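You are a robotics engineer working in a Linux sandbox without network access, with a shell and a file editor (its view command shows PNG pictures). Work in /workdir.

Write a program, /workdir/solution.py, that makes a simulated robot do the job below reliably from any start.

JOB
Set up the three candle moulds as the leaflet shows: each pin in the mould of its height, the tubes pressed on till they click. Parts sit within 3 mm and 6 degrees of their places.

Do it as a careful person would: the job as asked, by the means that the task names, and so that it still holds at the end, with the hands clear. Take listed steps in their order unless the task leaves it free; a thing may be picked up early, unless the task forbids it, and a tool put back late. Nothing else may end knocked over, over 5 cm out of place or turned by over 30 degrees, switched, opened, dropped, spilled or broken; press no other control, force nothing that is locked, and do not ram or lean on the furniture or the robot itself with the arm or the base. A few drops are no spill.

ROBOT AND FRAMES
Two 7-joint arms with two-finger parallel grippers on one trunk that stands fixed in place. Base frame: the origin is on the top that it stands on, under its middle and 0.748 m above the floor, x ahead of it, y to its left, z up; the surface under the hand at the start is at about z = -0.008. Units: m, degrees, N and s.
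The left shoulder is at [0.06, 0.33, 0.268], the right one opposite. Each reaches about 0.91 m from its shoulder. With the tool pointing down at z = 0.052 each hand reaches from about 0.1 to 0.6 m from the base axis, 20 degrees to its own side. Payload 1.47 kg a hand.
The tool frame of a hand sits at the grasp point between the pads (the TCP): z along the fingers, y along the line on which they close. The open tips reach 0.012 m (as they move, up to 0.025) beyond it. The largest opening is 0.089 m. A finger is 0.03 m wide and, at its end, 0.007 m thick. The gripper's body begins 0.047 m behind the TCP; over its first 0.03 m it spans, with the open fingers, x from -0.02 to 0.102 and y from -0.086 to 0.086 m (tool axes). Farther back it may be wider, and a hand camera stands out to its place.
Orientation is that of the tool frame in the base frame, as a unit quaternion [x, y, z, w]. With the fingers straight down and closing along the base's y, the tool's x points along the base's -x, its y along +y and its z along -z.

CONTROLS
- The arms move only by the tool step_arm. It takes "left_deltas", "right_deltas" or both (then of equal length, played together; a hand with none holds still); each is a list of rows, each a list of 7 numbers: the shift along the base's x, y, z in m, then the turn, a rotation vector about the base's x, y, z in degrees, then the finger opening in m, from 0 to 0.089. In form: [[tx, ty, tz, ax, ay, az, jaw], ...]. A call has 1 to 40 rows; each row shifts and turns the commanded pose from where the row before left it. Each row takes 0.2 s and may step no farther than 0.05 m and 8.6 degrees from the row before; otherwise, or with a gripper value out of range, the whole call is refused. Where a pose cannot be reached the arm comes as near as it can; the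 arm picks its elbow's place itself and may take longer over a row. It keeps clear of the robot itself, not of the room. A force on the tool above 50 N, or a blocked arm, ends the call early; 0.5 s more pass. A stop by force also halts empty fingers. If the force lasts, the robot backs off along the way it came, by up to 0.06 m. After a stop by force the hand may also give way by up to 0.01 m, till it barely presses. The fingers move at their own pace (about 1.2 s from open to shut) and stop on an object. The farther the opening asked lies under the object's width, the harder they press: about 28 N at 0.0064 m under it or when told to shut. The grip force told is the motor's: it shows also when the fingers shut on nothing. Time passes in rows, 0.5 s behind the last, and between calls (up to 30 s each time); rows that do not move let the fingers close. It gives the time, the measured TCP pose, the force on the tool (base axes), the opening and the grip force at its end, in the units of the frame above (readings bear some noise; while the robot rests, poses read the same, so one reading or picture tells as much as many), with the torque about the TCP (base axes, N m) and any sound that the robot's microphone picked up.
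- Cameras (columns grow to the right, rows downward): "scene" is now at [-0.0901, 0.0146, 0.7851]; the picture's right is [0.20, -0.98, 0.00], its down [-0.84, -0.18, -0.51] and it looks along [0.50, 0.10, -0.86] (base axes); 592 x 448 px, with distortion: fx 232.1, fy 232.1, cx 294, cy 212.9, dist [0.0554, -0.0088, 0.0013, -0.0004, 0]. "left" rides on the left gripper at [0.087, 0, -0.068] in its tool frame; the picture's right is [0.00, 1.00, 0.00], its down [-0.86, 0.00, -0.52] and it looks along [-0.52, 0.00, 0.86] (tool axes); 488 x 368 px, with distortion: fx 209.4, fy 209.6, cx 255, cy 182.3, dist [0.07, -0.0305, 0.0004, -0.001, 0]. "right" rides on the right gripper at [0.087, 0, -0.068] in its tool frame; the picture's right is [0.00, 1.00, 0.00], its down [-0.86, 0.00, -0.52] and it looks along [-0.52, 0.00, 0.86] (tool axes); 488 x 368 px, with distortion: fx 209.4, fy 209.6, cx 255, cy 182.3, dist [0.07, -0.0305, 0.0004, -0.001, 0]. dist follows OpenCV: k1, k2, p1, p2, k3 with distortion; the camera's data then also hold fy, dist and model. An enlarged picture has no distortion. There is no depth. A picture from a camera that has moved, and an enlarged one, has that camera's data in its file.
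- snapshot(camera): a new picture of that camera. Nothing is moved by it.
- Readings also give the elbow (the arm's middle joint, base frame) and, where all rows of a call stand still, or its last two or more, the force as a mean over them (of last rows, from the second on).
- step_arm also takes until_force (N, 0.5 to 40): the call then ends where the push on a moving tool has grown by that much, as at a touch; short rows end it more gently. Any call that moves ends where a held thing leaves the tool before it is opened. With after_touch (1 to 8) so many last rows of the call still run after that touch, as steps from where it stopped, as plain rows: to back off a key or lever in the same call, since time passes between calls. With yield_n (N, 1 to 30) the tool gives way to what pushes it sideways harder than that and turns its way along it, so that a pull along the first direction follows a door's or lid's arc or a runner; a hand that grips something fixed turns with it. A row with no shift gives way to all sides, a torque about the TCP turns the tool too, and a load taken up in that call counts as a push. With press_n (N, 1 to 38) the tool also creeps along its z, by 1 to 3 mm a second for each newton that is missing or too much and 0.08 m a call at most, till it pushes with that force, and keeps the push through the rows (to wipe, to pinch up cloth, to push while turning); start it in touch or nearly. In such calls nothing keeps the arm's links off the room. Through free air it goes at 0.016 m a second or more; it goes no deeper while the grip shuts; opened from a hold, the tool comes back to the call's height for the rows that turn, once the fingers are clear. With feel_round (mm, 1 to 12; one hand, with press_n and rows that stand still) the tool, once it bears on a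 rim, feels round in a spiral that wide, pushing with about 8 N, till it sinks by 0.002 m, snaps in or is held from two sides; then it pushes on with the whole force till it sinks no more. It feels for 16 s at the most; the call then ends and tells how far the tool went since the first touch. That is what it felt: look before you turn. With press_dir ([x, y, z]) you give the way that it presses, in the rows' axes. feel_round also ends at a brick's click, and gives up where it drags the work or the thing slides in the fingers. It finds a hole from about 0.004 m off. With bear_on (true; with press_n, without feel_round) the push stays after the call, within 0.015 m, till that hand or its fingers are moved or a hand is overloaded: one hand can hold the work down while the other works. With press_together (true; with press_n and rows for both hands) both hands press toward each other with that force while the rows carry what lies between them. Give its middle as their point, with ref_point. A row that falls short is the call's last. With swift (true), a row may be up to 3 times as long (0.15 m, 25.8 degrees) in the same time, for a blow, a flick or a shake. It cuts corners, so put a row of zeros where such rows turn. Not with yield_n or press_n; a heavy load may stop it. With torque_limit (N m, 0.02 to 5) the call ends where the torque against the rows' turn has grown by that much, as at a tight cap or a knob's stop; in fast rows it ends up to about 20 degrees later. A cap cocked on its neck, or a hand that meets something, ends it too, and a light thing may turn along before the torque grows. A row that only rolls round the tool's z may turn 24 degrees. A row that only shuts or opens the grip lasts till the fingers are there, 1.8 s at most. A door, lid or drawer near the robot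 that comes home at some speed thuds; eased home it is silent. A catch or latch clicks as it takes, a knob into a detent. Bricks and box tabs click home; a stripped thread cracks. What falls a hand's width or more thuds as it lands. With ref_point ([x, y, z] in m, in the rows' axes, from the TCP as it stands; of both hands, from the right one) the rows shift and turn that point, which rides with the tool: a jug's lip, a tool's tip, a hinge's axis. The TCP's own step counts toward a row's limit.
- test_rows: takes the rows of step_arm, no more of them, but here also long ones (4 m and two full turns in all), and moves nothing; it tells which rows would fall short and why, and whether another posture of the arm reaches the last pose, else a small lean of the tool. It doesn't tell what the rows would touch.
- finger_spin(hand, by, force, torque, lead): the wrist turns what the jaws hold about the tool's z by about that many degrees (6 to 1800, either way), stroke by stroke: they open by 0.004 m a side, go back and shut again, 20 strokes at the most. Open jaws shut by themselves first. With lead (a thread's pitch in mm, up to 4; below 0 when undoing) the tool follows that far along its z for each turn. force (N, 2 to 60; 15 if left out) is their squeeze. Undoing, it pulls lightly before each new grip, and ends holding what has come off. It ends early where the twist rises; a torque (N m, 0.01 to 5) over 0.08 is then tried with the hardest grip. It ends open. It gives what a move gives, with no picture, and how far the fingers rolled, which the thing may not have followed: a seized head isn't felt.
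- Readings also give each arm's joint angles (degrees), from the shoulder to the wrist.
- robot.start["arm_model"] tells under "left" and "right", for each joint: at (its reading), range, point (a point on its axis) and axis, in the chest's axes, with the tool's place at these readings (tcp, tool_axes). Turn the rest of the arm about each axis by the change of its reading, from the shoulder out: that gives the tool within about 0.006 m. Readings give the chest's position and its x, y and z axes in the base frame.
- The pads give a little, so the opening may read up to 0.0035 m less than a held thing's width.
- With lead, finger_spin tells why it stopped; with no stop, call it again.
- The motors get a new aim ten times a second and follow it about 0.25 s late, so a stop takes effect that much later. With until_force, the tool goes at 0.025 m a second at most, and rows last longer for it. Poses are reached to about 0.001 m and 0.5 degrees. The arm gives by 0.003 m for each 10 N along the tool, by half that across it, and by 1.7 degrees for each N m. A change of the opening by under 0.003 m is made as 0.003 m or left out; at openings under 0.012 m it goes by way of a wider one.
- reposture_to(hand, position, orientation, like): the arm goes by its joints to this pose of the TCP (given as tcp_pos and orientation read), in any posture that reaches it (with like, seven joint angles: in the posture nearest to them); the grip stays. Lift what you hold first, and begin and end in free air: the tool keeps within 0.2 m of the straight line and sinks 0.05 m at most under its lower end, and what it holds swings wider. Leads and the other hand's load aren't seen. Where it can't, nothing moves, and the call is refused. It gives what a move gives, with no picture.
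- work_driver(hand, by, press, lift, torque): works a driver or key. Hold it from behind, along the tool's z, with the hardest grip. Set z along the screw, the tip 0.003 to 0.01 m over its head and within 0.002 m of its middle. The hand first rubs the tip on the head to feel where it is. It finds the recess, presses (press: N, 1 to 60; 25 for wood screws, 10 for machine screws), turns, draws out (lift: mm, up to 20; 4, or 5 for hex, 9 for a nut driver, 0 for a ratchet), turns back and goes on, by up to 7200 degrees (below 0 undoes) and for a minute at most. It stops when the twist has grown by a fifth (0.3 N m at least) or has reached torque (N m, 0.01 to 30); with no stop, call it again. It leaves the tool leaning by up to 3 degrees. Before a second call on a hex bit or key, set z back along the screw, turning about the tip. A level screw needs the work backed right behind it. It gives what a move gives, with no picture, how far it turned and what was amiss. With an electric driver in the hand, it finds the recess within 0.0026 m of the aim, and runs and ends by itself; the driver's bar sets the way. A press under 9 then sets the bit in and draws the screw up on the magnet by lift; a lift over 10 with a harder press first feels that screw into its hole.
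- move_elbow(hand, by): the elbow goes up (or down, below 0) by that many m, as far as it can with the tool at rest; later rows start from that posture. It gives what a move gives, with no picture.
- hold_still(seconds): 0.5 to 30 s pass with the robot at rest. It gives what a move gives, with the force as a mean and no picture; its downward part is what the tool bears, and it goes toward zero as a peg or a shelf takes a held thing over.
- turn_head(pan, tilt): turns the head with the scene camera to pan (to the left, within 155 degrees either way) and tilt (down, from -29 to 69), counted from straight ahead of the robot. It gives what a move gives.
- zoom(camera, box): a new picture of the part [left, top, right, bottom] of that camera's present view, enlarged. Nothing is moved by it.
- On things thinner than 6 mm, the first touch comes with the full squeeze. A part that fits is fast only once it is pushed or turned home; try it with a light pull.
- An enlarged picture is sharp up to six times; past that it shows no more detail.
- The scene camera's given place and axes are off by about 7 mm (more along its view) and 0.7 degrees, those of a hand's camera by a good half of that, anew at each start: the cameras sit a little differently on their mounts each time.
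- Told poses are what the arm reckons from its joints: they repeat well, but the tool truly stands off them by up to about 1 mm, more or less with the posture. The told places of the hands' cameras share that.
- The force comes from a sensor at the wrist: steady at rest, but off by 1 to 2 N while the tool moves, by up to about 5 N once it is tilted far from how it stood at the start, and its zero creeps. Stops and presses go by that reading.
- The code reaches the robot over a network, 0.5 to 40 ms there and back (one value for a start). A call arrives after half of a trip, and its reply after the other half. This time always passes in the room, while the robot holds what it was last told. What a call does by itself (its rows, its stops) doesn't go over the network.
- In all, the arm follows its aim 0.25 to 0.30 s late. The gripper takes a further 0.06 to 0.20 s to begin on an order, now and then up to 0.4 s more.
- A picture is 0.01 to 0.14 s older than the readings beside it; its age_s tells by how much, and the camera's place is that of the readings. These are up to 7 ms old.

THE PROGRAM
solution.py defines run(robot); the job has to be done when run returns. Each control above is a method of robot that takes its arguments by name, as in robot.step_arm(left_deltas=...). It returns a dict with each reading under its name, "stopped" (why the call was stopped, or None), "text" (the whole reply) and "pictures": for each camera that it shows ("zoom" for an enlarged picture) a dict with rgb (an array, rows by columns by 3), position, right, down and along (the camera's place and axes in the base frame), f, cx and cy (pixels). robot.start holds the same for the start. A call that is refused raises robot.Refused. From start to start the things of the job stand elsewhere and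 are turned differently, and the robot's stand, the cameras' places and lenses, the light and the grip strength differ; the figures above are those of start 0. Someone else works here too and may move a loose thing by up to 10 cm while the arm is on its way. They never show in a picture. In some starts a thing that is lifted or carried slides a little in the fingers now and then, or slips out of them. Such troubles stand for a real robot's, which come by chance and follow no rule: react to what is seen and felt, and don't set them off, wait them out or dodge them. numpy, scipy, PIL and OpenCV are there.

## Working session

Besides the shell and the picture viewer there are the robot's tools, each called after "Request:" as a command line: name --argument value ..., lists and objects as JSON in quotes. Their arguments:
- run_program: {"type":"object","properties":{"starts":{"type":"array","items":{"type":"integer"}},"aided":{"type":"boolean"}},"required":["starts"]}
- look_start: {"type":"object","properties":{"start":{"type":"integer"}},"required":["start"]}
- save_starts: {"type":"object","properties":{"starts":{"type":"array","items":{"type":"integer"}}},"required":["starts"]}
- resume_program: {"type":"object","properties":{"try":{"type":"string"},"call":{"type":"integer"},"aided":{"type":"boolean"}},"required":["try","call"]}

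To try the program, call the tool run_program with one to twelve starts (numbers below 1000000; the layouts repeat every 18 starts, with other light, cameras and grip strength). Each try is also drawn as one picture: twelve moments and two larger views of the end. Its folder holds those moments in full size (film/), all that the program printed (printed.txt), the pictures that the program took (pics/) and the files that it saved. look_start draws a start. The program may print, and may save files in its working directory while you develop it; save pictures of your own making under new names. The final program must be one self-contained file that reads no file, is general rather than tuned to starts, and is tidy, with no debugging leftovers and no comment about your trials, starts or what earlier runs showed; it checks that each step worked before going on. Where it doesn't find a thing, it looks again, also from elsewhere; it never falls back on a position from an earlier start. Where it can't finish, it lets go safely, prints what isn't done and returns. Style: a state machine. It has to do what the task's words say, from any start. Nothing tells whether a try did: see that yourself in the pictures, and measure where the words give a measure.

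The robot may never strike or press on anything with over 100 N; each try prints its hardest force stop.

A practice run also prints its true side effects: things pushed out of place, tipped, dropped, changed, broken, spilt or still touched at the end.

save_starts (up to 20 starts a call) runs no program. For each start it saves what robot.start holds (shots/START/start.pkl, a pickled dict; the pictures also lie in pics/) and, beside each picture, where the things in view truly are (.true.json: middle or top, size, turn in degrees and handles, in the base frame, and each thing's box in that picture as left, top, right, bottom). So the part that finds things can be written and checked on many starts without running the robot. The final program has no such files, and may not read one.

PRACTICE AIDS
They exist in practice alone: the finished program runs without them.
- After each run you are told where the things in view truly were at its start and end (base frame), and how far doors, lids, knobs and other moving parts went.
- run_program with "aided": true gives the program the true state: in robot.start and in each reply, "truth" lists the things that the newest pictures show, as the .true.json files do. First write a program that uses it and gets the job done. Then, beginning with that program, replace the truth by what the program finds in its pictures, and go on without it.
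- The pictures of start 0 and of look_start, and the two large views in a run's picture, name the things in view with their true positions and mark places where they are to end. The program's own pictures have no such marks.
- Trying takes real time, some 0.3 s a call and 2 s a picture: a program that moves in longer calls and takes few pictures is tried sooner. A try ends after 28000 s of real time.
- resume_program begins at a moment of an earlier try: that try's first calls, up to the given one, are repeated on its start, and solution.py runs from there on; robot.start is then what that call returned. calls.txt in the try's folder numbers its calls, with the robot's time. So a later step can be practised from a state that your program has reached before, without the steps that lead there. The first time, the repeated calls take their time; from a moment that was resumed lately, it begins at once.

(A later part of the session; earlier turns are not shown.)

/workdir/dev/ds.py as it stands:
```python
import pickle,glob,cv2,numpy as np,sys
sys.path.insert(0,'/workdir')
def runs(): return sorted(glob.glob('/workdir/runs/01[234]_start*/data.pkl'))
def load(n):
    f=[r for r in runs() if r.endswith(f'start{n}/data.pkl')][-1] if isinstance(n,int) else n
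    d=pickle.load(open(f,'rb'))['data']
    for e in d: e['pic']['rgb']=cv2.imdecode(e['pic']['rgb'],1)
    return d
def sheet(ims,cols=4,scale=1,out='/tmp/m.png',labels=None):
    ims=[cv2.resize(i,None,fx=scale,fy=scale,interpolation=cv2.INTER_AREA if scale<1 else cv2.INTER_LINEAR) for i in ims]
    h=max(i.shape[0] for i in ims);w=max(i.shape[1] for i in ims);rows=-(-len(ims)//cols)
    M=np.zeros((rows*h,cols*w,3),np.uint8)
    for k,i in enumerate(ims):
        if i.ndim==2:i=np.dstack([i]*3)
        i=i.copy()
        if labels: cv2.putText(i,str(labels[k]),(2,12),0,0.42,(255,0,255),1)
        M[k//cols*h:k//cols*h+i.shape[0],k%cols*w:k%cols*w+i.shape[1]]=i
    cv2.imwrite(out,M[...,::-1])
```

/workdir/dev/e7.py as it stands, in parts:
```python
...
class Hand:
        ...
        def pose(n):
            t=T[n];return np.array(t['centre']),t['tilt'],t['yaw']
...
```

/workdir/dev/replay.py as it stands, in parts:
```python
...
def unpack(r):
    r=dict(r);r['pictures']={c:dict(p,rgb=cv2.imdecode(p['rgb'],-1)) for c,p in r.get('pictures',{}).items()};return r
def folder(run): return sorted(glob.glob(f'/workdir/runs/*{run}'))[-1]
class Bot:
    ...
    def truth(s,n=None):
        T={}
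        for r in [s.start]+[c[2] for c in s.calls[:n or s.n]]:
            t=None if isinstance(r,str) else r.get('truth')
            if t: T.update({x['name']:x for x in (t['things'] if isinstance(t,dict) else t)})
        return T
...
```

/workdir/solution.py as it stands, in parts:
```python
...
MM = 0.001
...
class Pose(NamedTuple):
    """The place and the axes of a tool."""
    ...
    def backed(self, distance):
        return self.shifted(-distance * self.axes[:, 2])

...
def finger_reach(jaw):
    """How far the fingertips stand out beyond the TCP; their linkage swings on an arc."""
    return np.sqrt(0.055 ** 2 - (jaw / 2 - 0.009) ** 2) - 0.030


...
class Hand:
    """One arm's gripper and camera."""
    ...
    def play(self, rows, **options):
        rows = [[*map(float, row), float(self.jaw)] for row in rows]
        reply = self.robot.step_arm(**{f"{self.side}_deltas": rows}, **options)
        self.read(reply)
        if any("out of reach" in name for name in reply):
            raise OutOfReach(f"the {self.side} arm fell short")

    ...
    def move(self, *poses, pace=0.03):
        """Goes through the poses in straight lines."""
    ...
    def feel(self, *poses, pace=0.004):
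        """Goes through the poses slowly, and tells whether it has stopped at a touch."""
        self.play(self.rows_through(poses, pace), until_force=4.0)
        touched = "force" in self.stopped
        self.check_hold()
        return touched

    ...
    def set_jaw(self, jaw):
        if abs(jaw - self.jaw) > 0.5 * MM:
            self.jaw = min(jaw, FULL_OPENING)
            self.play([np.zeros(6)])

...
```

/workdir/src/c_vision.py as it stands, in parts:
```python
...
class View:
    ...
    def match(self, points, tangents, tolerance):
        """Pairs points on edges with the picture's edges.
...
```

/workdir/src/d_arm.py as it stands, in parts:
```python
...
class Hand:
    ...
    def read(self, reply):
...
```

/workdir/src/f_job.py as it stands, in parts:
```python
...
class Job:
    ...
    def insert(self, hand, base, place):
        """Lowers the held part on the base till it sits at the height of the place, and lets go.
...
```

View /tmp/m.png

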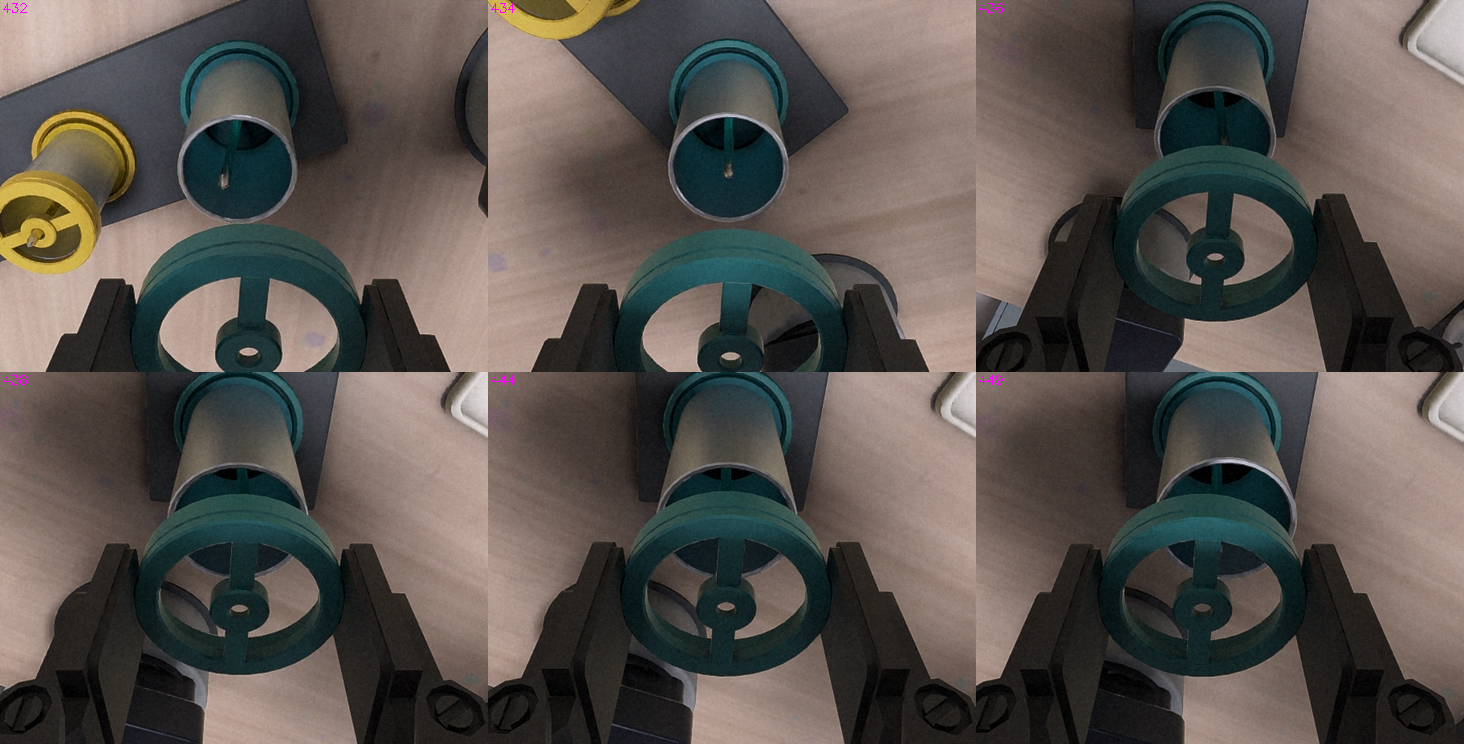

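```bash
cd /workdir && python3 - <<'E'
import sys;sys.path.insert(0,'dev')
from replay import *
np.set_printoptions(precision=3)
b=Bot('016_start55',0)
for n in list(range(435,444))+list(range(448,456))+list(range(460,466)):
    m,k,r=b.calls[n-1]
    if m!='zoom': print(n,np.round(np.array(r['right_tcp_pos'])*1000,1),r['right_wrist_force'],r['right_moment'],[ (a,v) for a,v in r.items() if 'mean' in a])
print(b.calls[440][2]['text'])
E
grep -h "release\|== MOUNT" runs/016_start5*/log.txt | awk '/MOUNT/{printf "\n%s%s ",$3,$4} /release/{printf "%s ",$2}' | tr '\n' ';'
```

```text
435 [172.1   5.7 168.8] [0.1, -0.2, -0.2] [0.0, 0.04, -0.02] []
437 [171.1   5.  145.9] [-0.1, -0.3, -0.3] [0.01, 0.02, -0.01] []
439 [170.9   6.6 121.2] [-0.1, -0.1, -0.2] [0.01, 0.05, -0.01] []
440 [171.6   6.9 120.5] [-0.8, -0.6, 4.1] [-0.08, 0.0, -0.03] []
441 [171.3   6.7 120.1] [-0.3, -1.9, 7.6] [-0.22, -0.06, -0.04] []
442 [171.5   5.8 120.7] [0.0, -0.2, 0.8] [0.02, 0.01, -0.01] []
443 [171.8   5.5 145.7] [-0.1, -0.3, -0.6] [0.02, 0.02, -0.02] []
448 [163.6  10.4 143.4] [-0.2, -0.3, -0.6] [0.02, -0.01, -0.01] []
450 [172.6   5.6 120.5] [0.2, -0.4, -0.3] [0.04, 0.06, -0.01] []
451 [172.6   6.1 120.1] [-0.1, -1.1, 3.1] [-0.06, 0.06, -0.01] []
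452 [173.3   6.3 118.3] [-0.1, -1.2, 5.1] [-0.09, 0.11, -0.01] []
453 [173.1   6.5 118.1] [0.5, -1.9, 7.3] [-0.1, 0.07, 0.0] []
454 [173.1   6.4 118.1] [0.1, -0.4, 0.3] [0.02, 0.05, 0.0] []
455 [172.8   7.  146. ] [0.4, 0.2, -0.2] [-0.03, 0.07, -0.01] []
460 [158.7   6.7 142. ] [0.0, -0.5, -0.6] [0.05, 0.01, 0.0] []
462 [172.2   5.7 119.7] [0.1, -0.9, 0.5] [0.07, 0.05, 0.02] []
463 [172.5   6.2 119.3] [-0.1, -2.7, 5.5] [-0.12, 0.01, 0.0] []
464 [172.5   6.1 119.3] [0.0, -0.9, 0.5] [0.02, 0.02, 0.01] []
465 [171.9   6.2 144.6] [-0.3, 0.0, -0.6] [-0.01, -0.04, -0.02] []
time_s: 644.8
left_tcp_pos: [0.2701, 0.5396, 0.3002]
left_orientation: [0.708, 0.706, 0.0, -0.001]
left_wrist_force: [0.1, -0.7, -0.1]
left_moment: [0.11, 0.02, 0.0]
left_grip_width: 0.0504
left_gripper_force: 0.1
left_joint angles: [-44.6, -36.1, -0.2, 137.0, -0.3, 79.1, 45.1]
left_elbow: [-0.033, 0.239, 0.536]
right_tcp_pos: [0.1713, 0.0067, 0.1201]
right_orientation: [0.976, 0.218, 0.017, -0.003]
right_wrist_force: [-0.3, -1.9, 7.6]
right_moment: [-0.22, -0.06, -0.04]
right_grip_width: 0.0535
right_gripper_force: 27.4
right_joint angles: [73.6, -13.1, -1.2, 150.6, -2.7, 41.3, 49.3]
right_elbow: [0.057, -0.3449, 0.565]
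right joints allow a turn about the tool's z of: [130.0, -270.0]
chest position: [0.0001, -0.0002, 0.2678]
chest axes: [[1.0, 0.0, 0.0], [0.0, 1.0, 0.0], [0.0, 0.0, 1.0]]
head pan, tilt: [11.0, 63.6]
;('plug',1) 1.1 ;('plug',0) -0.3 ;('plug',2) 0.2 ;('plug',2) -0.1 ;('pin',0) 1.4 ;('pin',1) 1.9 ;('pin',2) 0.8 ;('tube',1) 1.7 114.0 ;('tube',0) 1.9 ;('tube',2) 4.6 ;('cap',0) -56.7 ;('cap',1) 0.8 ;('cap',2) -81.2 ;('cap',0) -55.4 ;('cap',2) -84.8 ;('cap',0) -58.6 ;('cap',2) -85.3 ;('cap',0) -55.6 ;('cap',2) -0.1 ;('cap',0) -54.6 ;('cap',0) -55.3 ;('plug',0) 1.8 ;('plug',1) -0.1 ;('plug',2) 1.4 ;('pin',0) -14.1 ;('pin',1) -1.4 ;('pin',2) -13.2 ;('pin',0) -12.6 ;('pin',0) -12.9 ;('pin',2) -14.7 ;('pin',0) -13.0 ;('pin',2) -13.9 ;('pin',0) -13.5 ;('pin',0) -13.1 ;('pin',2) -12.8 ;('tube',1) -0.1 ;('cap',1) -0.0 ;('plug',0) -6.1 ;('plug',2) 0.5 ;('plug',0) -6.4 ;('plug',0) -6.4 ;('plug',0) -6.1 ;('plug',0) -7.3 ;('plug',0) -6.2 ;('plug',1) 0.4 ;('plug',1) 1.0 ;('pin',1) 1.4 ;('pin',2) 2.6 ;('tube',1) 2.6 ;('tube',2) 0.1 ;('cap',1) -69.6 ;('cap',2) -0.3 ;('cap',1) -70.3 ;('cap',1) -69.7 ;('cap',1) -69.4 ;('cap',1) -69.4 ;('cap',1) -69.4 ;('plug',0) 0.0 ;('plug',1) 1.4 ;('plug',2) 1.0 ;('pin',0) 0.2 ;('pin',2) -0.6 ;('pin',1) 2.7 117.6 ;('tube',0) 1.9 ;('tube',1) 4.0 117.4 ;('tube',2) 1.4 ;('cap',0) 2.2 ;('cap',1) -65.9 ;('cap',2) -78.4 ;('cap',1) -64.7 ;('cap',2) 1.3 ;('cap',1) 2.6 
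```

```bash
cd /workdir && (dev/L 016_start58 436 456 150; echo; dev/L 016_start58 500 515 150;) | grep -v "sight\|grasp"; grep -h -A12 "== MOUNT ('cap'" runs/016_start5*/log.txt runs/015*/log.txt| grep pins | cut -c1-100
```

```text
 #436 639.4 r step [274.5 -160.7 77.6] yaw 75 F [-0.2 -0.1 0.4] w 44.1/27 
 #437 641.7 r repo [317. 195.3 166.8] yaw 75 [63 25 1 94 -1 61 -11] F [-0.2 0.2 0.1] w 44.1/28 
 #439 643.9 r repo [317.6 194.8 167.7] yaw 145 [61 25 4 94 -2 61 -80] F [-0.4 0.1 0.4] w 44.1/28 
 pins [0.02 0.1 0.09] medium pin [311.4 196.1 49.2] tilt 2.8 sc 0.10 err [-3.6 0.1 3.2] ttilt 4
 #441 646.0 r repo [311.4 195. 143.3] yaw -157 [62 26 3 96 -2 58 -137] F [0.1 0.0 0.3] w 44.1/28 
 load medium cap [312.1 195.3 124.2] tilt 0.8 sc 0.63 err [1.1 0.3 2.2] ttilt 1 spinerr -0.3 in tool [-0.8 -0. 25.6] [0.7 0.4]
 #443 647.9 r step? [312.8 196.9 119.1] yaw -156 F [-0.1 0.2 0.2] w 44.1/28 
 load medium cap [313.1 196.9 100. ] tilt 0.4 sc 0.70 err [1.1 0.9 2. ] ttilt 1 spinerr -0.2 in tool [-0.6 -0.4 25.7] [0.6 0.4]
 #445 650.8 r step? [310.2 197.4 103.8] yaw -156 F [-0.4 0.4 2.8] w 44.1/28 TOUCH 
 #446 651.8 r step [310.4 197.8 103.5] yaw -156 F [-0.2 0.3 6.8] w 44.1/27 
 #447 652.5 r step [310. 197.2 103.7] yaw -156 F [-0.4 0.5 3.8] w 44.1/28 
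 #448 653.4 r step [309.1 196.5 117.6] yaw -156 F [-0.5 0.2 0.3] w 44.1/28 
 load medium cap [309.6 196.7 98.5] tilt 0.4 sc 0.67 err [1.6 0.7 2.5] ttilt 1 spinerr -0.1 in tool [-0.6 -0.2 25.6] [-0. 0.3]
 #450 656.1 r step? [311. 198.1 104.3] yaw -157 F [-0.6 -0.1 1.5] w 44.1/28 TOUCH 
 #451 657.0 r step [311.4 198.5 104. ] yaw -157 F [0.0 0.0 4.8] w 44.1/27 
 #452 658.0 r step [312. 199. 103.4] yaw -157 F [-0.5 -0.3 6.9] w 44.1/28 
 #453 658.7 r step [312.1 199.1 103.6] yaw -157 F [-0.2 0.0 2.8] w 44.1/28 
 #454 659.6 r step [311.4 198.6 118.8] yaw -157 F [-0.3 0.1 -0.2] w 44.1/28 
 load medium cap [312.1 198.8 99.5] tilt 1.1 sc 0.68 err [1.1 0.8 2.5] ttilt 0 spinerr -0.8 in tool [-0.7 -0.3 25.8] [0.6 0.2]
 #456 663.3 r step? [310.9 196.8 97.3] yaw -156 F [-0.7 0.0 0.9] w 44.1/28 TOUCH 

 load large cap [243.7 143.7 137.2] tilt 1.5 sc 0.69 err [0.7 -0.3 2.2] ttilt 1 spinerr 0.8 in tool [-0.6 -0. 25.2] [1.2 -0.2]
 #501 728.5 r step? [244.2 143.9 133.6] yaw 113 F [-0.6 0.2 0.5] w 49.5/27 
 load large cap [244.1 143.6 114.7] tilt 0.3 sc 0.74 err [1.1 -0.4 1.7] ttilt 1 spinerr 0.2 in tool [-0.8 -0.1 25.4] [1.2 -0.1]
 #503 731.2 r step? [244.1 143.4 117.1] yaw 113 F [-0.8 0.1 1.2] w 49.5/27 TOUCH 
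 #504 732.2 r step [244. 143.5 116.8] yaw 113 F [-0.1 0.0 4.8] w 49.5/27 
 #505 733.1 r step [244.8 144.5 116.6] yaw 113 F [0.0 0.0 7.5] w 49.5/27 
 #506 733.9 r step [244.4 143.8 116.9] yaw 113 F [-0.1 0.4 2.6] w 49.5/28 
 #507 734.8 r step [244.4 143.8 132.8] yaw 113 F [-0.2 0.6 -0.5] w 49.5/27 
 load large cap [244.1 143.4 113.6] tilt 0.3 sc 0.73 err [0.1 -0.6 1.6] ttilt 1 spinerr 0.4 in tool [-0.9 -0.4 25.7] [1.3 -0.2]
 #509 737.5 r step? [244.9 143.4 117.1] yaw 113 F [-0.2 0.6 0.8] w 49.5/27 TOUCH 
 #510 738.5 r step [245.5 143.9 116.7] yaw 113 F [-0.1 0.0 5.0] w 49.5/27 
 #511 739.4 r step [245.7 144.8 116.6] yaw 113 F [-0.2 0.1 7.7] w 49.5/28 
 #512 740.1 r step [245.7 144.2 116.9] yaw 114 F [-0.3 0.3 3.1] w 49.5/27 
 #513 741.0 r step [245.3 144.1 133.4] yaw 114 F [-0.3 0.4 0.3] w 49.5/27 
 load large cap [245.1 143.6 114.4] tilt 0.7 sc 0.73 err [1.1 -0.4 1.4] ttilt 1 spinerr -0.1 in tool [-0.9 -0.2 25.5] [1.6 -0.3]
 #515 743.8 r step? [243.6 145.8 117.2] yaw 113 F [0.0 -0.1 1.3] w 49.5/27 TOUCH 
    pins [0.29, 0.42, 0.0] medium pin [261.   39.9  60.3] tilt 3.2 sc 0.42 err [ 1.  -0.1  4.3] ttil
    pins [-0.11, 0.12, -0.0] medium pin [170.    6.6  58.3] tilt 5.3 sc 0.12 err [-88.  -32.4   2.3]
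    pins [0.15, 0.09, 0.0] small pin [172.3   8.5  50.8] tilt 5.7 sc 0.15
    pins [0.09, 0.07, 0.27] large pin [172.8   5.   65.9] tilt 0.6 sc 0.27 err [0.8 2.  1.9] ttilt 4
    pins [0.11, 0.19, 0.12] medium pin [174.2   4.8  58.4] tilt 2.3 sc 0.19 err [-83.8 -34.2   2.4] 
    pins [0.16, 0.04, -0.0] small pin [354.   87.6  41.6] tilt 3.9 sc 0.16 err [ 110.  -223.4   14.6
    pins [0.28, 0.2, 0.0] small pin [310.6  30.5  50.3] tilt 4.3 sc 0.28
    pins [0.37, 0.01, 0.0] small pin [383.5 247.1  41. ] tilt 3.4 sc 0.37 err [0.5 0.1 2. ] ttilt 3
    pins [0.02, 0.1, 0.09] medium pin [311.4 196.1  49.2] tilt 2.8 sc 0.10 err [-3.6  0.1  3.2] ttil
    pins [0.07, 0.25, 0.08] medium pin [244.  141.7  50. ] tilt 0.7 sc 0.25 err [-70.  -55.3   4. ] 
    pins [-0.06, 0.28, 0.17] medium pin [312.5 197.3  49.3] tilt 0.9 sc 0.28 err [-1.5  0.3  3.3] tt
    pins [0.02, 0.26, 0.27] large pin [246.8 144.1  56.9] tilt 4.6 sc 0.27 err [1.8 2.1 3.9] ttilt 4
    pins [0.46, 0.11, 0.0] small pin [312.4 195.2  42.2] tilt 2.5 sc 0.46 err [-69.6 -51.8   3.2] tt
```

```bash
cd /workdir && grep -h -A9 "== VERIFY ('\(plug\|tube\|cap\)'" runs/016_start5*/log.txt | grep "sight" | sed 's/  */ /g; s/\[ /[/g' | cut -d']' -f1- | awk '{$4="";$5="";$6="";print}' | cut -c7-130; dev/L 016_start55 120 131
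```

```text
medium plug    tilt 2.1 sc 0.81 err [0.1 0.3 0.5] ttilt 3 moved [-1. -0.4 2.2]
small plug    ] tilt 1.2 sc 0.81 err [-0.2 -0.2 1. ] ttilt 1 moved [-0.6 -0.2 2.2]
large plug    tilt 6.4 sc 0.83 err [-0.3 -0.1 0.2] ttilt 6 moved [0.9 1.3 1.8]
large plug    tilt 5.1 sc 0.81 err [0.1 0.1 0.6] ttilt 5 moved [0.6 1.1 1.5]
medium tube    ] tilt 0.1 sc 0.88 err [0.2 0.1 1. ] ttilt 0 moved [0.1 0.6 -2.2]
small tube    tilt 0.0 sc 0.86 err [0.1 0.1 -0.3] ttilt 0 moved [-0.7 -0. -3.1]
large tube    tilt 0.2 sc 0.83 err [0.4 0.7 0.5] ttilt 0 moved [0.1 -0.3 -5. ]
medium cap    tilt 0.4 sc 0.80 err [0.6 0.1 0.8] ttilt 0 spinerr -1.2 moved [-0.4 0.4 0.2]
large cap    tilt 0.4 sc 0.81 err [0.6 0.4 0.7] ttilt 0 spinerr -0.2 moved [0.1 0.4 1.1]
small tube    tilt 0.1 sc 0.88 err [0.5 0.2 0.8] ttilt 0 moved [0.5 0.1 1.1]
medium cap    tilt 0.7 sc 0.83 err [0.8 -0.5 0.4] ttilt 0 spinerr -0.6 moved [0.2 -0.6 -0.3]
large cap    tilt 0.2 sc 0.83 err [0.5 0.5 0.3] ttilt 0 spinerr -0.2 moved [-0.1 0.1 -0.4]
small plug    tilt 0.8 sc 0.79 err [-0.3 0.4 0.4] ttilt 1 moved [1.5 0.5 1.4]
medium plug    tilt 3.5 sc 0.78 err [-0.5 0.2 0.3] ttilt 5 moved [-1. -0.7 1.2]
large plug    tilt 0.4 sc 0.81 err [-0.1 0.4 0.6] ttilt 0 moved [-1.9 -0. 2.1]
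medium tube    tilt 0.2 sc 0.87 err [-0.1 0.5 -0.7] ttilt 0 moved [-0.6 0.9 -1.3]
medium cap    tilt 0.7 sc 0.80 err [0.1 0. 0.6] ttilt 0 spinerr -0.9 moved [-0.4 -0.6 0.6]
small plug    tilt 1.0 sc 0.73 err [0.2 0. 0.8] ttilt 1 moved [0.6 -0.4 0.4]
medium cap    ] tilt 0.7 sc 0.84 err [0.7 -0.1 0. ] ttilt 0 spinerr -0.9 moved [0.5 -0.1 -0.6]
large plug    tilt 0.2 sc 0.75 err [0.3 0.3 -0.1] ttilt 0 moved [0.4 -0.1 -0.7]
large plug    tilt 2.4 sc 0.77 err [0.6 -0. 0.5] ttilt 3 moved [-2.6 1.8 2.4]
medium plug    tilt 6.6 sc 0.78 err [0.6 0.4 0.7] ttilt 7 moved [2.3 -1.2 1.6]
medium plug    tilt 2.7 sc 0.76 err [0.2 -0.3 0.2] ttilt 3 moved [-1. -0. 1.6]
medium tube    tilt 0.3 sc 0.81 err [-0.6 0.4 -0.1] ttilt 0 moved [0.3 0.3 -3.1]
large tube    tilt 0.3 sc 0.75 err [0.2 0.4 0.2] ttilt 0 moved [0.9 0.6 -0.7]
large cap    tilt 1.1 sc 0.84 err [0.1 0.1 0.5] ttilt 0 spinerr -0.2 moved [0.7 1. 0.7]
medium tube    tilt 0.1 sc 0.82 err [-0.5 0.4 -0.4] ttilt 0 moved [0. -0. -0.3]
large cap    tilt 0.8 sc 0.81 err [0.1 0.2 0.7] ttilt 0 spinerr 0.7 moved [0. 0.1 0.2]
small plug    tilt 0.3 sc 0.77 err [0.1 -0.4 0.7] ttilt 1 moved [-1.3 -0.6 1.4]
medium plug    tilt 1.5 sc 0.77 err [0. 0.2 0.8] ttilt 1 moved [-0.7 -0.6 1.1]
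large plug    tilt 0.4 sc 0.78 err [0.3 -0.1 0.6] ttilt 0 moved [-2.2 0.6 2.2]
small tube    tilt 0.2 sc 0.88 err [-0. 0. -0.7] ttilt 0 moved [0.2 0.2 -3.3]
medium tube    tilt 0.4 sc 0.83 err [0.4 1.1 1.9] ttilt 0 moved [0.3 0.4 -2.7]
large tube    tilt 0.3 sc 0.84 err [0.4 -0.6 0.1] ttilt 180 moved [-0.8 0.3 -2. ]
small cap    tilt 0.1 sc 0.82 err [1.1 0.1 2.5] ttilt 0 spinerr 0.3 moved [-0.1 -0.5 0.2]
large cap    tilt 0.7 sc 0.83 err [0.6 1. 2.5] ttilt 0 spinerr -0.4 moved [1. -0. 1.2]
medium cap    tilt 0.5 sc 0.82 err [0.9 0.4 2.4] ttilt 0 spinerr 0.3 moved [0.1 0.1 -0.2]
small cap    tilt 0.8 sc 0.82 err [1.2 0.4 3.3] ttilt 0 spinerr 0.2 moved [0.1 0.3 0.8]
medium cap    tilt 0.0 sc 0.83 err [0.9 0.5 2.3] ttilt 0 spinerr 0.3 moved [0. 0.1 -0.1]
large cap    tilt 0.2 sc 0.83 err [0.5 0.9 2.2] ttilt 0 spinerr -0.4 moved [-0.1 -0.1 -0.3]
 #120 208.7 l step? [174.2 5.5 58.2] yaw 30 F [-0.4 -0.5 0.0] w 37.9/14 
 load large plug [172.4 4.2 32.2] tilt 0.2 sc 0.67 err [-1.6 -0.8 -1.8] ttilt 1 in tool [-1.9 0.2 36.7] [-0.5 0.1]
 sight large ring [172.6 5. 12. ] tilt 0.0 sc 0.74 moved [-0.1 0.1 -0. ]
 #122 211.0 l step? [175. 6.4 47.9] yaw 30 F [0.0 0.1 -0.5] w 37.9/14 TOUCH 
 #123 211.9 l step [174.6 5.9 46.4] yaw 30 F [-1.8 -1.6 3.6] w 37.7/16 
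 #124 212.9 l step [174.6 5.9 46.4] yaw 30 F [-2.0 2.5 11.0] w 37.9/16 
 #125 213.7 l step [174.5 6. 46.4] yaw 30 F [-0.5 -0.8 1.2] w 37.7/16 
 release 0.2 high
 #126 214.8 l step [174.5 6.1 46.3] yaw 30 F [-0.3 -0.2 0.3] w 53.3/0 
 #127 216.0 l step [175.2 6.6 91.2] yaw 30 F [-0.4 0.0 0.0] w 53.3/0 
== VERIFY ('plug' 2) t 216.0 cpu 35
 #128 217.2 l step [172.2 4.6 81. ] yaw 30 F [-0.5 -0.3 0.2] w 53.3/0 
 #130 219.5 l repo [172.4 4.5 81.1] yaw -40 [71 -8 0 154 0 35 31] F [0.0 -0.1 0.4] w 53.3/0 
 sight large plug [173.7 5.9 22.2] tilt 6.4 sc 0.83 err [-0.3 -0.1 0.2] ttilt 6 moved [0.9 1.3 1.8]
PRINT Setback in VERIFY: the large plug is not in its place.
== LET_GO ('plug' 2) t 219.5 cpu 36
== PICK ('plug' 2) t 219.5 cpu 36
 grasp cost 1.23 spare 16
```

```bash
cd /workdir && cat > dev/q1.py <<'E'
import sys,re;sys.path.insert(0,'dev')
from replay import *
for run in ('015_start54','016_start55','016_start56','016_start57','016_start58'):
    b=Bot(run,0);L=open(folder(run)+'/log.txt').read().split('\n')
    for i,l in enumerate(L):
        m=re.match(r"== VERIFY \('plug', (\d)",l)
        if m:
            n=next(int(x.split()[0][1:]) for x in L[i:] if ' zoom ' in x)
            T=b.truth(n);x=T[('small','medium','large')[int(m[1])]+' mould plug'];p=T['mould plate'];s=p['size'][0]/.28
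            a=np.radians(p['yaw']);seat=np.array(p['centre'][:2])+(int(m[1])-1)*.092*s*np.array([np.cos(a),np.sin(a)])
            F=max(c[2]['left_wrist_force'][2] for c in b.calls[n-9:n] if not isinstance(c[2],str) and 'left_wrist_force' in c[2])
            print(run,n,m[1],'s %.2f'%s,'foot %.0f'%((x['foot_top_z'][0]-p['foot_top_z'][0])*1000-10*s),'mid %.1f'%((x['centre'][2]-p['foot_top_z'][0])*1000-20.7*s),'tilt',x['tilt'],(x['centre'][:2]-seat)*1000,'Fmax',F)
E
python3 dev/q1.py; dev/L 016_start56 72 90 140 | grep -v "grasp"
```

```text
015_start54 80 0 s 0.97 foot 1 mid 0.8 tilt 1 [-0.6 -1. ] Fmax 6.2
015_start54 105 1 s 0.97 foot 3 mid 2.8 tilt 0 [ 0. -1.] Fmax 8.2
015_start54 133 2 s 0.97 foot 1 mid 0.8 tilt 0 [-0.4 -0. ] Fmax 7.2
016_start55 77 1 s 1.00 foot 2 mid 3.2 tilt 3 [ 0. -1.] Fmax 0.2
016_start55 104 0 s 1.00 foot 1 mid 1.2 tilt 1 [ 0.8 -0.1] Fmax 8.1
016_start55 129 2 s 1.00 foot -2 mid 2.2 tilt 6 [2.2 1.1] Fmax 11.0
016_start55 154 2 s 1.00 foot -1 mid 1.2 tilt 5 [1.2 0.1] Fmax 5.1
016_start56 79 0 s 0.97 foot 4 mid 3.9 tilt 1 [ 1.4 -0.7] Fmax 8.9
016_start56 105 1 s 0.97 foot 0 mid 1.9 tilt 5 [1. 0.] Fmax 5.1
016_start56 127 2 s 0.97 foot 4 mid 3.9 tilt 0 [-0.4 -0.3] Fmax -0.1
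016_start56 704 0 s 0.97 foot 4 mid 3.9 tilt 1 [ 1.4 -0.7] Fmax -0.5
016_start56 714 2 s 0.97 foot 4 mid 3.9 tilt 0 [-0.4 -0.3] Fmax -0.5
016_start57 150 2 s 0.99 foot 2 mid 2.6 tilt 3 [-1.5  1.4] Fmax 0.7
016_start57 507 1 s 0.99 foot -1 mid 1.6 tilt 7 [0. 0.] Fmax 8.2
016_start57 532 1 s 0.99 foot 1 mid 2.6 tilt 3 [-1.  1.] Fmax 8.2
016_start58 80 0 s 0.94 foot 2 mid 1.6 tilt 1 [ 0.2 -0.8] Fmax 5.5
016_start58 103 1 s 0.94 foot 3 mid 2.6 tilt 1 [ 0. -1.] Fmax 0.0
016_start58 125 2 s 0.94 foot 4 mid 3.6 tilt 0 [-1.2 -0.2] Fmax 0.1
 #72 141.2 l step? [278.5 131.2 41.8] yaw -0 F [0.0 0.2 0.2] w 25.6/18 TOUCH 
 #73 142.1 l step [278.4 131.1 41.7] yaw -0 F [-2.9 2.4 8.9] w 25.6/17 
 #74 142.8 l step [278.4 131.1 41.7] yaw -0 F [0.2 0.1 0.4] w 25.6/18 
 release 1.8 high
 #75 144.0 l step [278.4 131.1 41.7] yaw -0 F [0.3 0.2 0.0] w 41.6/0 
 #76 145.3 l step [277.9 131.6 86.6] yaw -0 F [0.1 0.1 -0.2] w 41.6/0 
== VERIFY ('plug' 0) t 145.3 cpu 30
 #77 146.5 l step [278. 131.6 86.6] yaw -0 F [-0.2 0.1 -0.2] w 49.7/0 
 #78 147.7 l step [276.7 130.8 74.5] yaw -0 F [0.0 -0.2 0.0] w 49.7/0 
 #80 149.9 l repo [276.3 131.2 74. ] yaw -70 [43 -17 -1 164 0 34 -27] F [-0.1 -0.3 -0.3] w 49.7/0 
 sight small plug [277.7 131.4 15.4] tilt 0.8 sc 0.79 err [-0.3 0.4 0.4] ttilt 1 moved [1.5 0.5 1.4]
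== PICK ('plug' 1) t 149.9 cpu 31
 #82 153.5 l repo [344.5 291.3 138.7] yaw -125 [8 -30 0 160 0 50 -117] F [0.1 -0.3 -0.6] w 49.7/0 
 #83 154.7 l step [344.6 291.3 138.6] yaw -125 F [0.1 -0.1 -0.6] w 59.5/0 
 sight medium plug [345.6 292.1 4.4] tilt 0.4 sc 0.71 err [0.6 0.1 -1.6] ttilt 0 moved [1.1 0.9 0.2]
 sight small stand [245. 314.6 1. ] tilt 0.0 sc 0.69 moved [0.1 0.6 0. ]
 sight small stand [254.6 381.8 1.9] tilt 0.0 sc 0.70 moved [0.4 0.6 -0. ]
 #85 156.9 l step [345.3 292.1 73.8] yaw -135 F [-0.2 0.0 0.1] w 59.5/0 
 sight medium plug [345. 291.9 4.7] tilt 0.2 sc 0.76 err [0. -0.1 -1.3] ttilt 0 moved [-0.6 -0.2 0.3]
 sight medium plug [345.1 291.7 5.3] tilt 0.2 sc 0.74 err [0.1 -0.3 -0.7] ttilt 0 moved [0.1 -0.1 0.5]
 #87 158.5 l step [345.3 292.1 74.1] yaw -135 F [0.1 0.3 0.1] w 49.7/0 
 #88 161.6 l step? [345.7 291.2 29.8] yaw -135 F [-0.5 -0.3 0.1] w 49.7/0 
 #89 163.5 l step [345.6 291.2 29.9] yaw -135 F [-0.5 -0.2 0.1] w 31.2/16 
 #90 164.9 l step [344.9 291.4 60. ] yaw -135 F [-0.2 0.1 -0.2] w 31.2/17 
== MOUNT ('plug' 1) t 164.9 cpu 32
```

```bash
cd /workdir && for r in runs/015* runs/016*; do grep -B1 "mount error" $r/log.txt | grep -v '^--' | sed 's/  */ /g; s/\[ /[/g; s/plate small plate//' | cut -c1-150; done; sed -n 74,82p runs/016_start56/calls.txt | cut -c1-100
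```

```text
  [340. 155.4 0.9] tilt 0.0 sc 0.81 err [0. -0.6 1.9] ttilt 0 yaw 171.2 scale 0.971 table -8.8 [(0.975, [-0.008, 0.007], 171.0)]
 mount error [2.4 1.8 5.8] [0.3 0. -0.1]
  [339.8 155.7 1.4] tilt 0.0 sc 0.81 err [-0.2 -0.3 2.4] ttilt 0 yaw 171.0 scale 0.973 table -8.3 [(0.975, [-0.008, 0.007], 171.0)]
 mount error [-0.8 1.9 -10.4] [-0.3 -0.3 -0.3]
  [259.1 38.9 9.6] tilt 0.0 sc 0.80 err [1.1 0.9 2.6] ttilt 0 yaw -159.2 scale 0.999 table -0.3 [(1.0035714285714286, [-0.001, 0.015], -159.0)]
 mount error [1.6 1.9 -2.2] [0.1 -0.2 0.1]
  [258.7 38.5 9. ] tilt 0.0 sc 0.82 err [0.7 0.5 2. ] ttilt 0 yaw -159.1 scale 0.996 table -0.9 [(1.0035714285714286, [-0.001, 0.015], -159.0)]
 mount error [3. 1. 3.5] [0. -0.3 0.6]
  [354.9 87.1 1.3] tilt 0.0 sc 0.82 err [0.9 0.1 2.3] ttilt 0 yaw -30.3 scale 0.971 table -8.4 [(0.9714285714285714, [-0.009, 0.007], -30.0)]
 mount error [3.4 -0.4 -4.3] [0. -0.5 0.7]
  [354.4 87.1 1.3] tilt 0.0 sc 0.86 err [0.4 0.1 2.3] ttilt 0 yaw -30.1 scale 0.968 table -8.3 [(0.9714285714285714, [-0.009, 0.007], -30.0)]
 mount error [1.1 1.6 0.9] [-0.5 0.2 0.4]
  [253.9 99.6 7.8] tilt 0.0 sc 0.80 err [-0.1 0.6 1.8] ttilt 0 yaw -48.6 scale 0.982 table -2.0 [(0.9857142857142857, [-0.002, 0.013], -49.0)]
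 mount error [2.7 -0.3 -1.8] [-0.1 0.3 0.1]
  [253.9 99.5 7.6] tilt 0.0 sc 0.82 err [-0.1 0.5 1.6] ttilt 0 yaw -48.5 scale 0.983 table -2.2 [(0.9857142857142857, [-0.002, 0.013], -49.0)]
 mount error [2.4 -2.1 11.8] [-0.4 0.5 -0.5]
  [312.8 196.8 3.9] tilt 0.0 sc 0.81 err [0.8 0.8 3.9] ttilt 0 yaw -143.2 scale 0.934 table -5.4 [(0.9357142857142856, [-0.008, 0.007], -143.0)]
 mount error [2.1 3.6 -4. ] [-0. 0.1 -0.2]
  [312.4 195.4 1.8] tilt 0.0 sc 0.80 err [0.4 -0.6 1.8] ttilt 0 yaw -143.4 scale 0.932 table -7.5 [(0.9357142857142856, [-0.008, 0.007], -143.0)]
 mount error [5. -6.9 -2.1] [0.1 0.2 0.2]
74 142.8 s step_arm
75 144.0 s step_arm
76 145.3 s step_arm
77 146.5 s step_arm
78 147.7 s step_arm
79 147.7 s zoom
80 149.9 s reposture_to
81 150.0 s zoom
82 153.5 s reposture_to
```

```bash
cd /workdir
cat src/*.py > solution.py; cat >> solution.py <<'E'

def run(robot):
    np.set_printoptions(precision=1,suppress=True,linewidth=200)
    robot.start['pictures']=robot.snapshot(camera='left')['pictures']
    h=Hand(robot,'left');h.jaw=0.04
    h.set_jaw(0.012)
    top=Pose(np.array([.2778,.1312,.0258]),h.pose.axes).backed(finger_reach(.012))
    h.move(top.backed(.01))
    h.feel(top.backed(-.008))
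    print(top.tcp/MM,h.pose.tcp/MM,h.force)
    for i in range(12):
        h.play([[0,0,-.0015,0,0,0],np.zeros(6)])
        print(h.pose.tcp/MM,h.force,h.clicks,end='; ')
        if h.force[2]>30: break
    h.move(top.backed(.04))
    print([x for x in robot.snapshot(camera='left')['truth'] if 'small mould plug'==x['name']])
E
```

```text
(no output)
```

Request:
resume_program --try "016_start56" --call 76 --aided true

```text
start 56: the program ran to its end; ended at 162 s after 19 calls; force stops 0; side effects: none; picture: runs/021_start56/film.png
truly, at the start (base frame, m): mould plate middle [0.354, 0.087, -0.001], turned -30.0 degrees; small mould plug middle [0.356, 0.367, 0.006], turned -98.0 degrees; short wick pin middle [0.245, 0.313, 0.027], turned -98.0 degrees; small centring cap middle [0.472, -0.238, 0.002], turned 4.0 degrees; medium mould plug middle [0.345, 0.292, 0.006], turned -98.0 degrees; medium centring cap middle [0.386, -0.243, 0.002], turned 4.0 degrees; large mould plug middle [0.366, 0.442, 0.006], turned -98.0 degrees; long wick pin middle [0.253, 0.38, 0.042], turned -98.0 degrees; large centring cap middle [0.3, -0.249, 0.002], turned 4.0 degrees; small mould tube middle [0.395, -0.338, 0.008], turned 14.0 degrees; medium mould tube middle [0.294, -0.155, 0.027], turned 4.0 degrees; large mould tube middle [0.391, -0.178, 0.018], turned 89.0 degrees; tube tray middle [0.383, -0.196, -0.003], turned 4.0 degrees; yellow t-shirt middle [0.632, -0.28, 0.025], its own corners (two of the hem, then the upper outer ends) [[0.537, -0.316, -0.005], [0.629, -0.315, -0.007], [0.704, -0.348, -0.005], [0.594, -0.186, -0.008]], the middle of its top edge [0.725, -0.235, 0.002], 23% lying open; leaflet middle [0.62, 0.224, 0.124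], turned -88.0 degrees
truly, at the end (base frame, m): mould plate middle [0.354, 0.087, -0.001], turned -30.0 degrees; small mould plug middle [0.277, 0.131, 0.011], turned -98.0 degrees; short wick pin middle [0.245, 0.313, 0.027], turned -98.0 degrees; small centring cap middle [0.472, -0.238, 0.002], turned 4.0 degrees; medium mould plug middle [0.345, 0.292, 0.006], turned -98.0 degrees; medium centring cap middle [0.386, -0.243, 0.002], turned 4.0 degrees; large mould plug middle [0.366, 0.442, 0.006], turned -98.0 degrees; large centring cap middle [0.3, -0.249, 0.002], turned 4.0 degrees; small mould tube middle [0.395, -0.338, 0.008], turned 14.0 degrees; medium mould tube middle [0.294, -0.155, 0.027], turned 4.0 degrees; large mould tube middle [0.391, -0.178, 0.018], turned 89.0 degrees; plug tray middle [0.312, 0.373, 0.001], turned -98.0 degrees; leaflet middle [0.62, 0.224, 0.124], turned -88.0 degrees; tube tray middle [0.383, -0.196, -0.003], turned 4.0 degrees
[277.8 131.2  50.7] [278.  130.6  50.8] [ 0.3 -0.2 -0.2]
[278.5 130.7  50.7] [ 0.1 -1.8  1.7] 0; [278.4 130.8  49.8] [0.7 0.8 6.3] 0; [278.3 130.7  49.8] [0.1 1.7 8. ] 0; [278.4 130.5  48.7] [-3.2  1.9 12.6] 0; [278.3 130.7  48.4] [-5.   1.1 16.1] 0; [277.8 130.6  47.7] [-6.2  3.3 19.1] 0; [278.1 130.6  45.2] [-1.8  3.1 14.6] 0; [278.2 130.6  45.1] [-4.6  3.1 17.7] 0; [278.2 130.5  44.8] [-6.2  4.1 22.7] 0; [278.3 130.6  44.4] [-7.3  3.1 25. ] 0; [278.3 130.5  44.1] [-8.3  4.  28. ] 0; [278.1 130.4  43.9] [-9.9  4.8 33.1] 0; [{'name': 'small mould plug', 'centre': [0.277, 0.131, 0.011], 'size': [0.039, 0.039, 0.02], 'yaw': -98.0, 'tilt': 0, 'foot_top_z': [0.001, 0.022]}]
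```

```bash
cd /workdir && for r in runs/015* runs/016*; do awk '/^==/{s=$2 $3 $4} /^  #/{n=$1} /pins/&&s!~/MOUNT|SURVEY|FIND/{print s,n,$0}' $r/log.txt | sed 's/  */ /g; s/\[ /[/g; s/ pin \[[^]]*\]//; s/ sc [0-9.-]*//; s/pins //' | tr -d "'(),"| cut -c1-100 | head -14; echo; done
```

```text
VERIFYpin0 #166 [np.float640.74 np.float640.01 np.float64-0.0] small tilt 4.5 err [0.1 -0. -1.2] tti
VERIFYpin2 #229 [np.float64-0.12 np.float64-0.08 np.float640.79] large tilt 4.6 err [-0.5 0.9 -0.7] 
VERIFYpin1 #262 [np.float640.05 np.float640.43 np.float640.0] medium tilt 3.9 err [0.2 0.7 0.1] ttil
VERIFYpin0 #571 [np.float640.78 np.float640.0 np.float64-0.0] small tilt 3.6 err [0.7 -0.4 -1.2] tti

PICKpin0 #161 [0.79 -0.0 -0.03] small tilt 2.6 err [0.3 0.4 -0. ] ttilt 3
VERIFYpin0 #178 [0.83 0.0 0.0] small tilt 2.4 err [0.7 0.5 0.2] ttilt 3
PICKpin1 #183 [-0.02 0.84 0.0] medium tilt 0.6 err [0.5 0.3 -0.1] ttilt 0
VERIFYpin1 #200 [0.05 0.7 0.0] medium tilt 3.7 err [-0.2 -0. 1.2] ttilt 4
PICKpin2 #205 [0.21 -0.0 0.67] large tilt 2.8 err [-0.8 0.4 -1.3] ttilt 3
VERIFYpin2 #222 [-0.14 0.11 0.39] large tilt 3.5 err [2.3 0.4 -0.1] ttilt 9

PICKpin0 #136 [0.81 -0.0 0.01] small tilt 0.3 err [0. 0.3 -0.5] ttilt 0
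PICKpin1 #182 [0.32 0.45 0.0] medium tilt 1.7 err [-2.4 -1. -2. ] ttilt 0
VERIFYpin1 #200 [0.03 0.76 -0.11] medium tilt 1.3 err [0.1 -0.5 1. ] ttilt 1
PICKpin2 #205 [-0.01 0.06 0.56] large tilt 3.0 err [0.6 -0.8 -0.1] ttilt 3
PICKpin0 #248 [0.68 -0.03 0.01] small tilt 0.4 err [-0.2 0.4 0.7] ttilt 0
PICKpin2 #294 [0.12 0.57 0.45] medium tilt 5.2
PICKpin0 #306 [0.68 -0.05 0.05] small tilt 0.4 err [0.3 0.3 0.5] ttilt 1
PICKpin2 #354 [0.06 -0.1 0.81] large tilt 1.9 err [-0.3 -0.1 -1.3] ttilt 2
PICKpin0 #393 [0.66 0.0 0.0] small tilt 4.2 err [0.4 0. 0.4] ttilt 4
PICKpin2 #439 [0.02 0.06 0.75] large tilt 4.5 err [1.2 0.4 -1. ] ttilt 6
PICKpin0 #477 [0.68 0.07 0.0] small tilt 4.4 err [0.5 0.6 0.2] ttilt 5
PICKpin2 #527 [0.05 0.61 0.27] medium tilt 4.4
PICKpin0 #541 [0.78 0.0 -0.01] small tilt 4.0 err [-0. 0.3 0.5] ttilt 4
PICKpin2 #588 [-0.01 0.24 0.57] large tilt 5.4 err [0.8 -0.2 0.2] ttilt 6

PICKpin1 #539 [-0.0 0.85 0.0] medium tilt 2.6 err [0. -0.3 -0.5] ttilt 3
VERIFYpin1 #560 [0.0 0.76 0.0] medium tilt 3.4 err [0.3 -0.6 1.5] ttilt 3
PICKpin2 #565 [0.1 0.56 0.55] medium tilt 3.8
PICKpin2 #577 [0.25 -0.3 0.81] large tilt 3.4 err [0.5 -0. -1.1] ttilt 3
VERIFYpin2 #597 [0.08 0.11 0.58] large tilt 4.3 err [0.7 -0.7 1. ] ttilt 4

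PICKpin0 #132 [0.73 0.01 -0.0] small tilt 2.5 err [-0.2 -0.2 -0.9] ttilt 3
VERIFYpin0 #149 [0.74 -0.02 0.02] small tilt 3.4 err [-0.2 -0.1 -0. ] ttilt 3
PICKpin1 #154 [0.1 0.71 0.0] medium tilt 2.2 err [0. -0.5 -0.4] ttilt 2
PICKpin2 #172 [0.2 -0.15 0.79] large tilt 0.4 err [-0.2 -0.6 -1.8] ttilt 0
VERIFYpin2 #189 [0.17 0.37 0.12] medium tilt 2.5
VERIFYpin2 #210 [0.13 0.47 0.1] medium tilt 5.2
VERIFYpin2 #224 [-0.0 0.32 0.47] large tilt 5.7 err [0.5 -0.8 2.8] ttilt 6
PICKpin1 #229 [-0.14 0.81 0.0] medium tilt 5.5 err [-0.1 -0.1 -0. ] ttilt 6
VERIFYpin1 #246 [0.08 0.72 0.0] medium tilt 3.4 err [0.5 -0.6 1.2] ttilt 4
```

```bash
cd /workdir && for a in "016_start56 286 294" "016_start58 185 189" "016_start55 218 222"; do awk -v a=$(echo $a|cut -d' ' -f2) -v b=$(echo $a|cut -d' ' -f3) '$2=="zoom"{n=substr($1,2)+0; if(n>=a&&n<=b)printf "%d ",n}' runs/$(echo $a|cut -d' ' -f1)/log.txt; echo; done; cat > dev/pics2.py <<'E'
"""python3 dev/pics2.py COLS SCALE RUN:call,call ... -> /tmp/m.png"""
import sys;sys.path.insert(0,'/workdir/dev')
from replay import *
from ds import sheet
P=[];Ls=[]
for a in sys.argv[3:]:
    r,ns=a.split(':');b=Bot(r,0)
    for n in map(int,ns.split(',')):
        while b.calls[n-1][0]!='zoom': n-=1
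        P.append(unpack(b.calls[n-1][2])['pictures']['zoom']['rgb']);Ls.append(f'{r[-2:]}:{n}')
sheet(P,int(sys.argv[1]),float(sys.argv[2]),labels=Ls)
E
python3 dev/pics2.py 3 1 016_start56:293 016_start58:188 016_start55:221 016_start56:294 016_start58:189 016_start55:222
```

```text
286 292 294 
187 189 
220 222 
```

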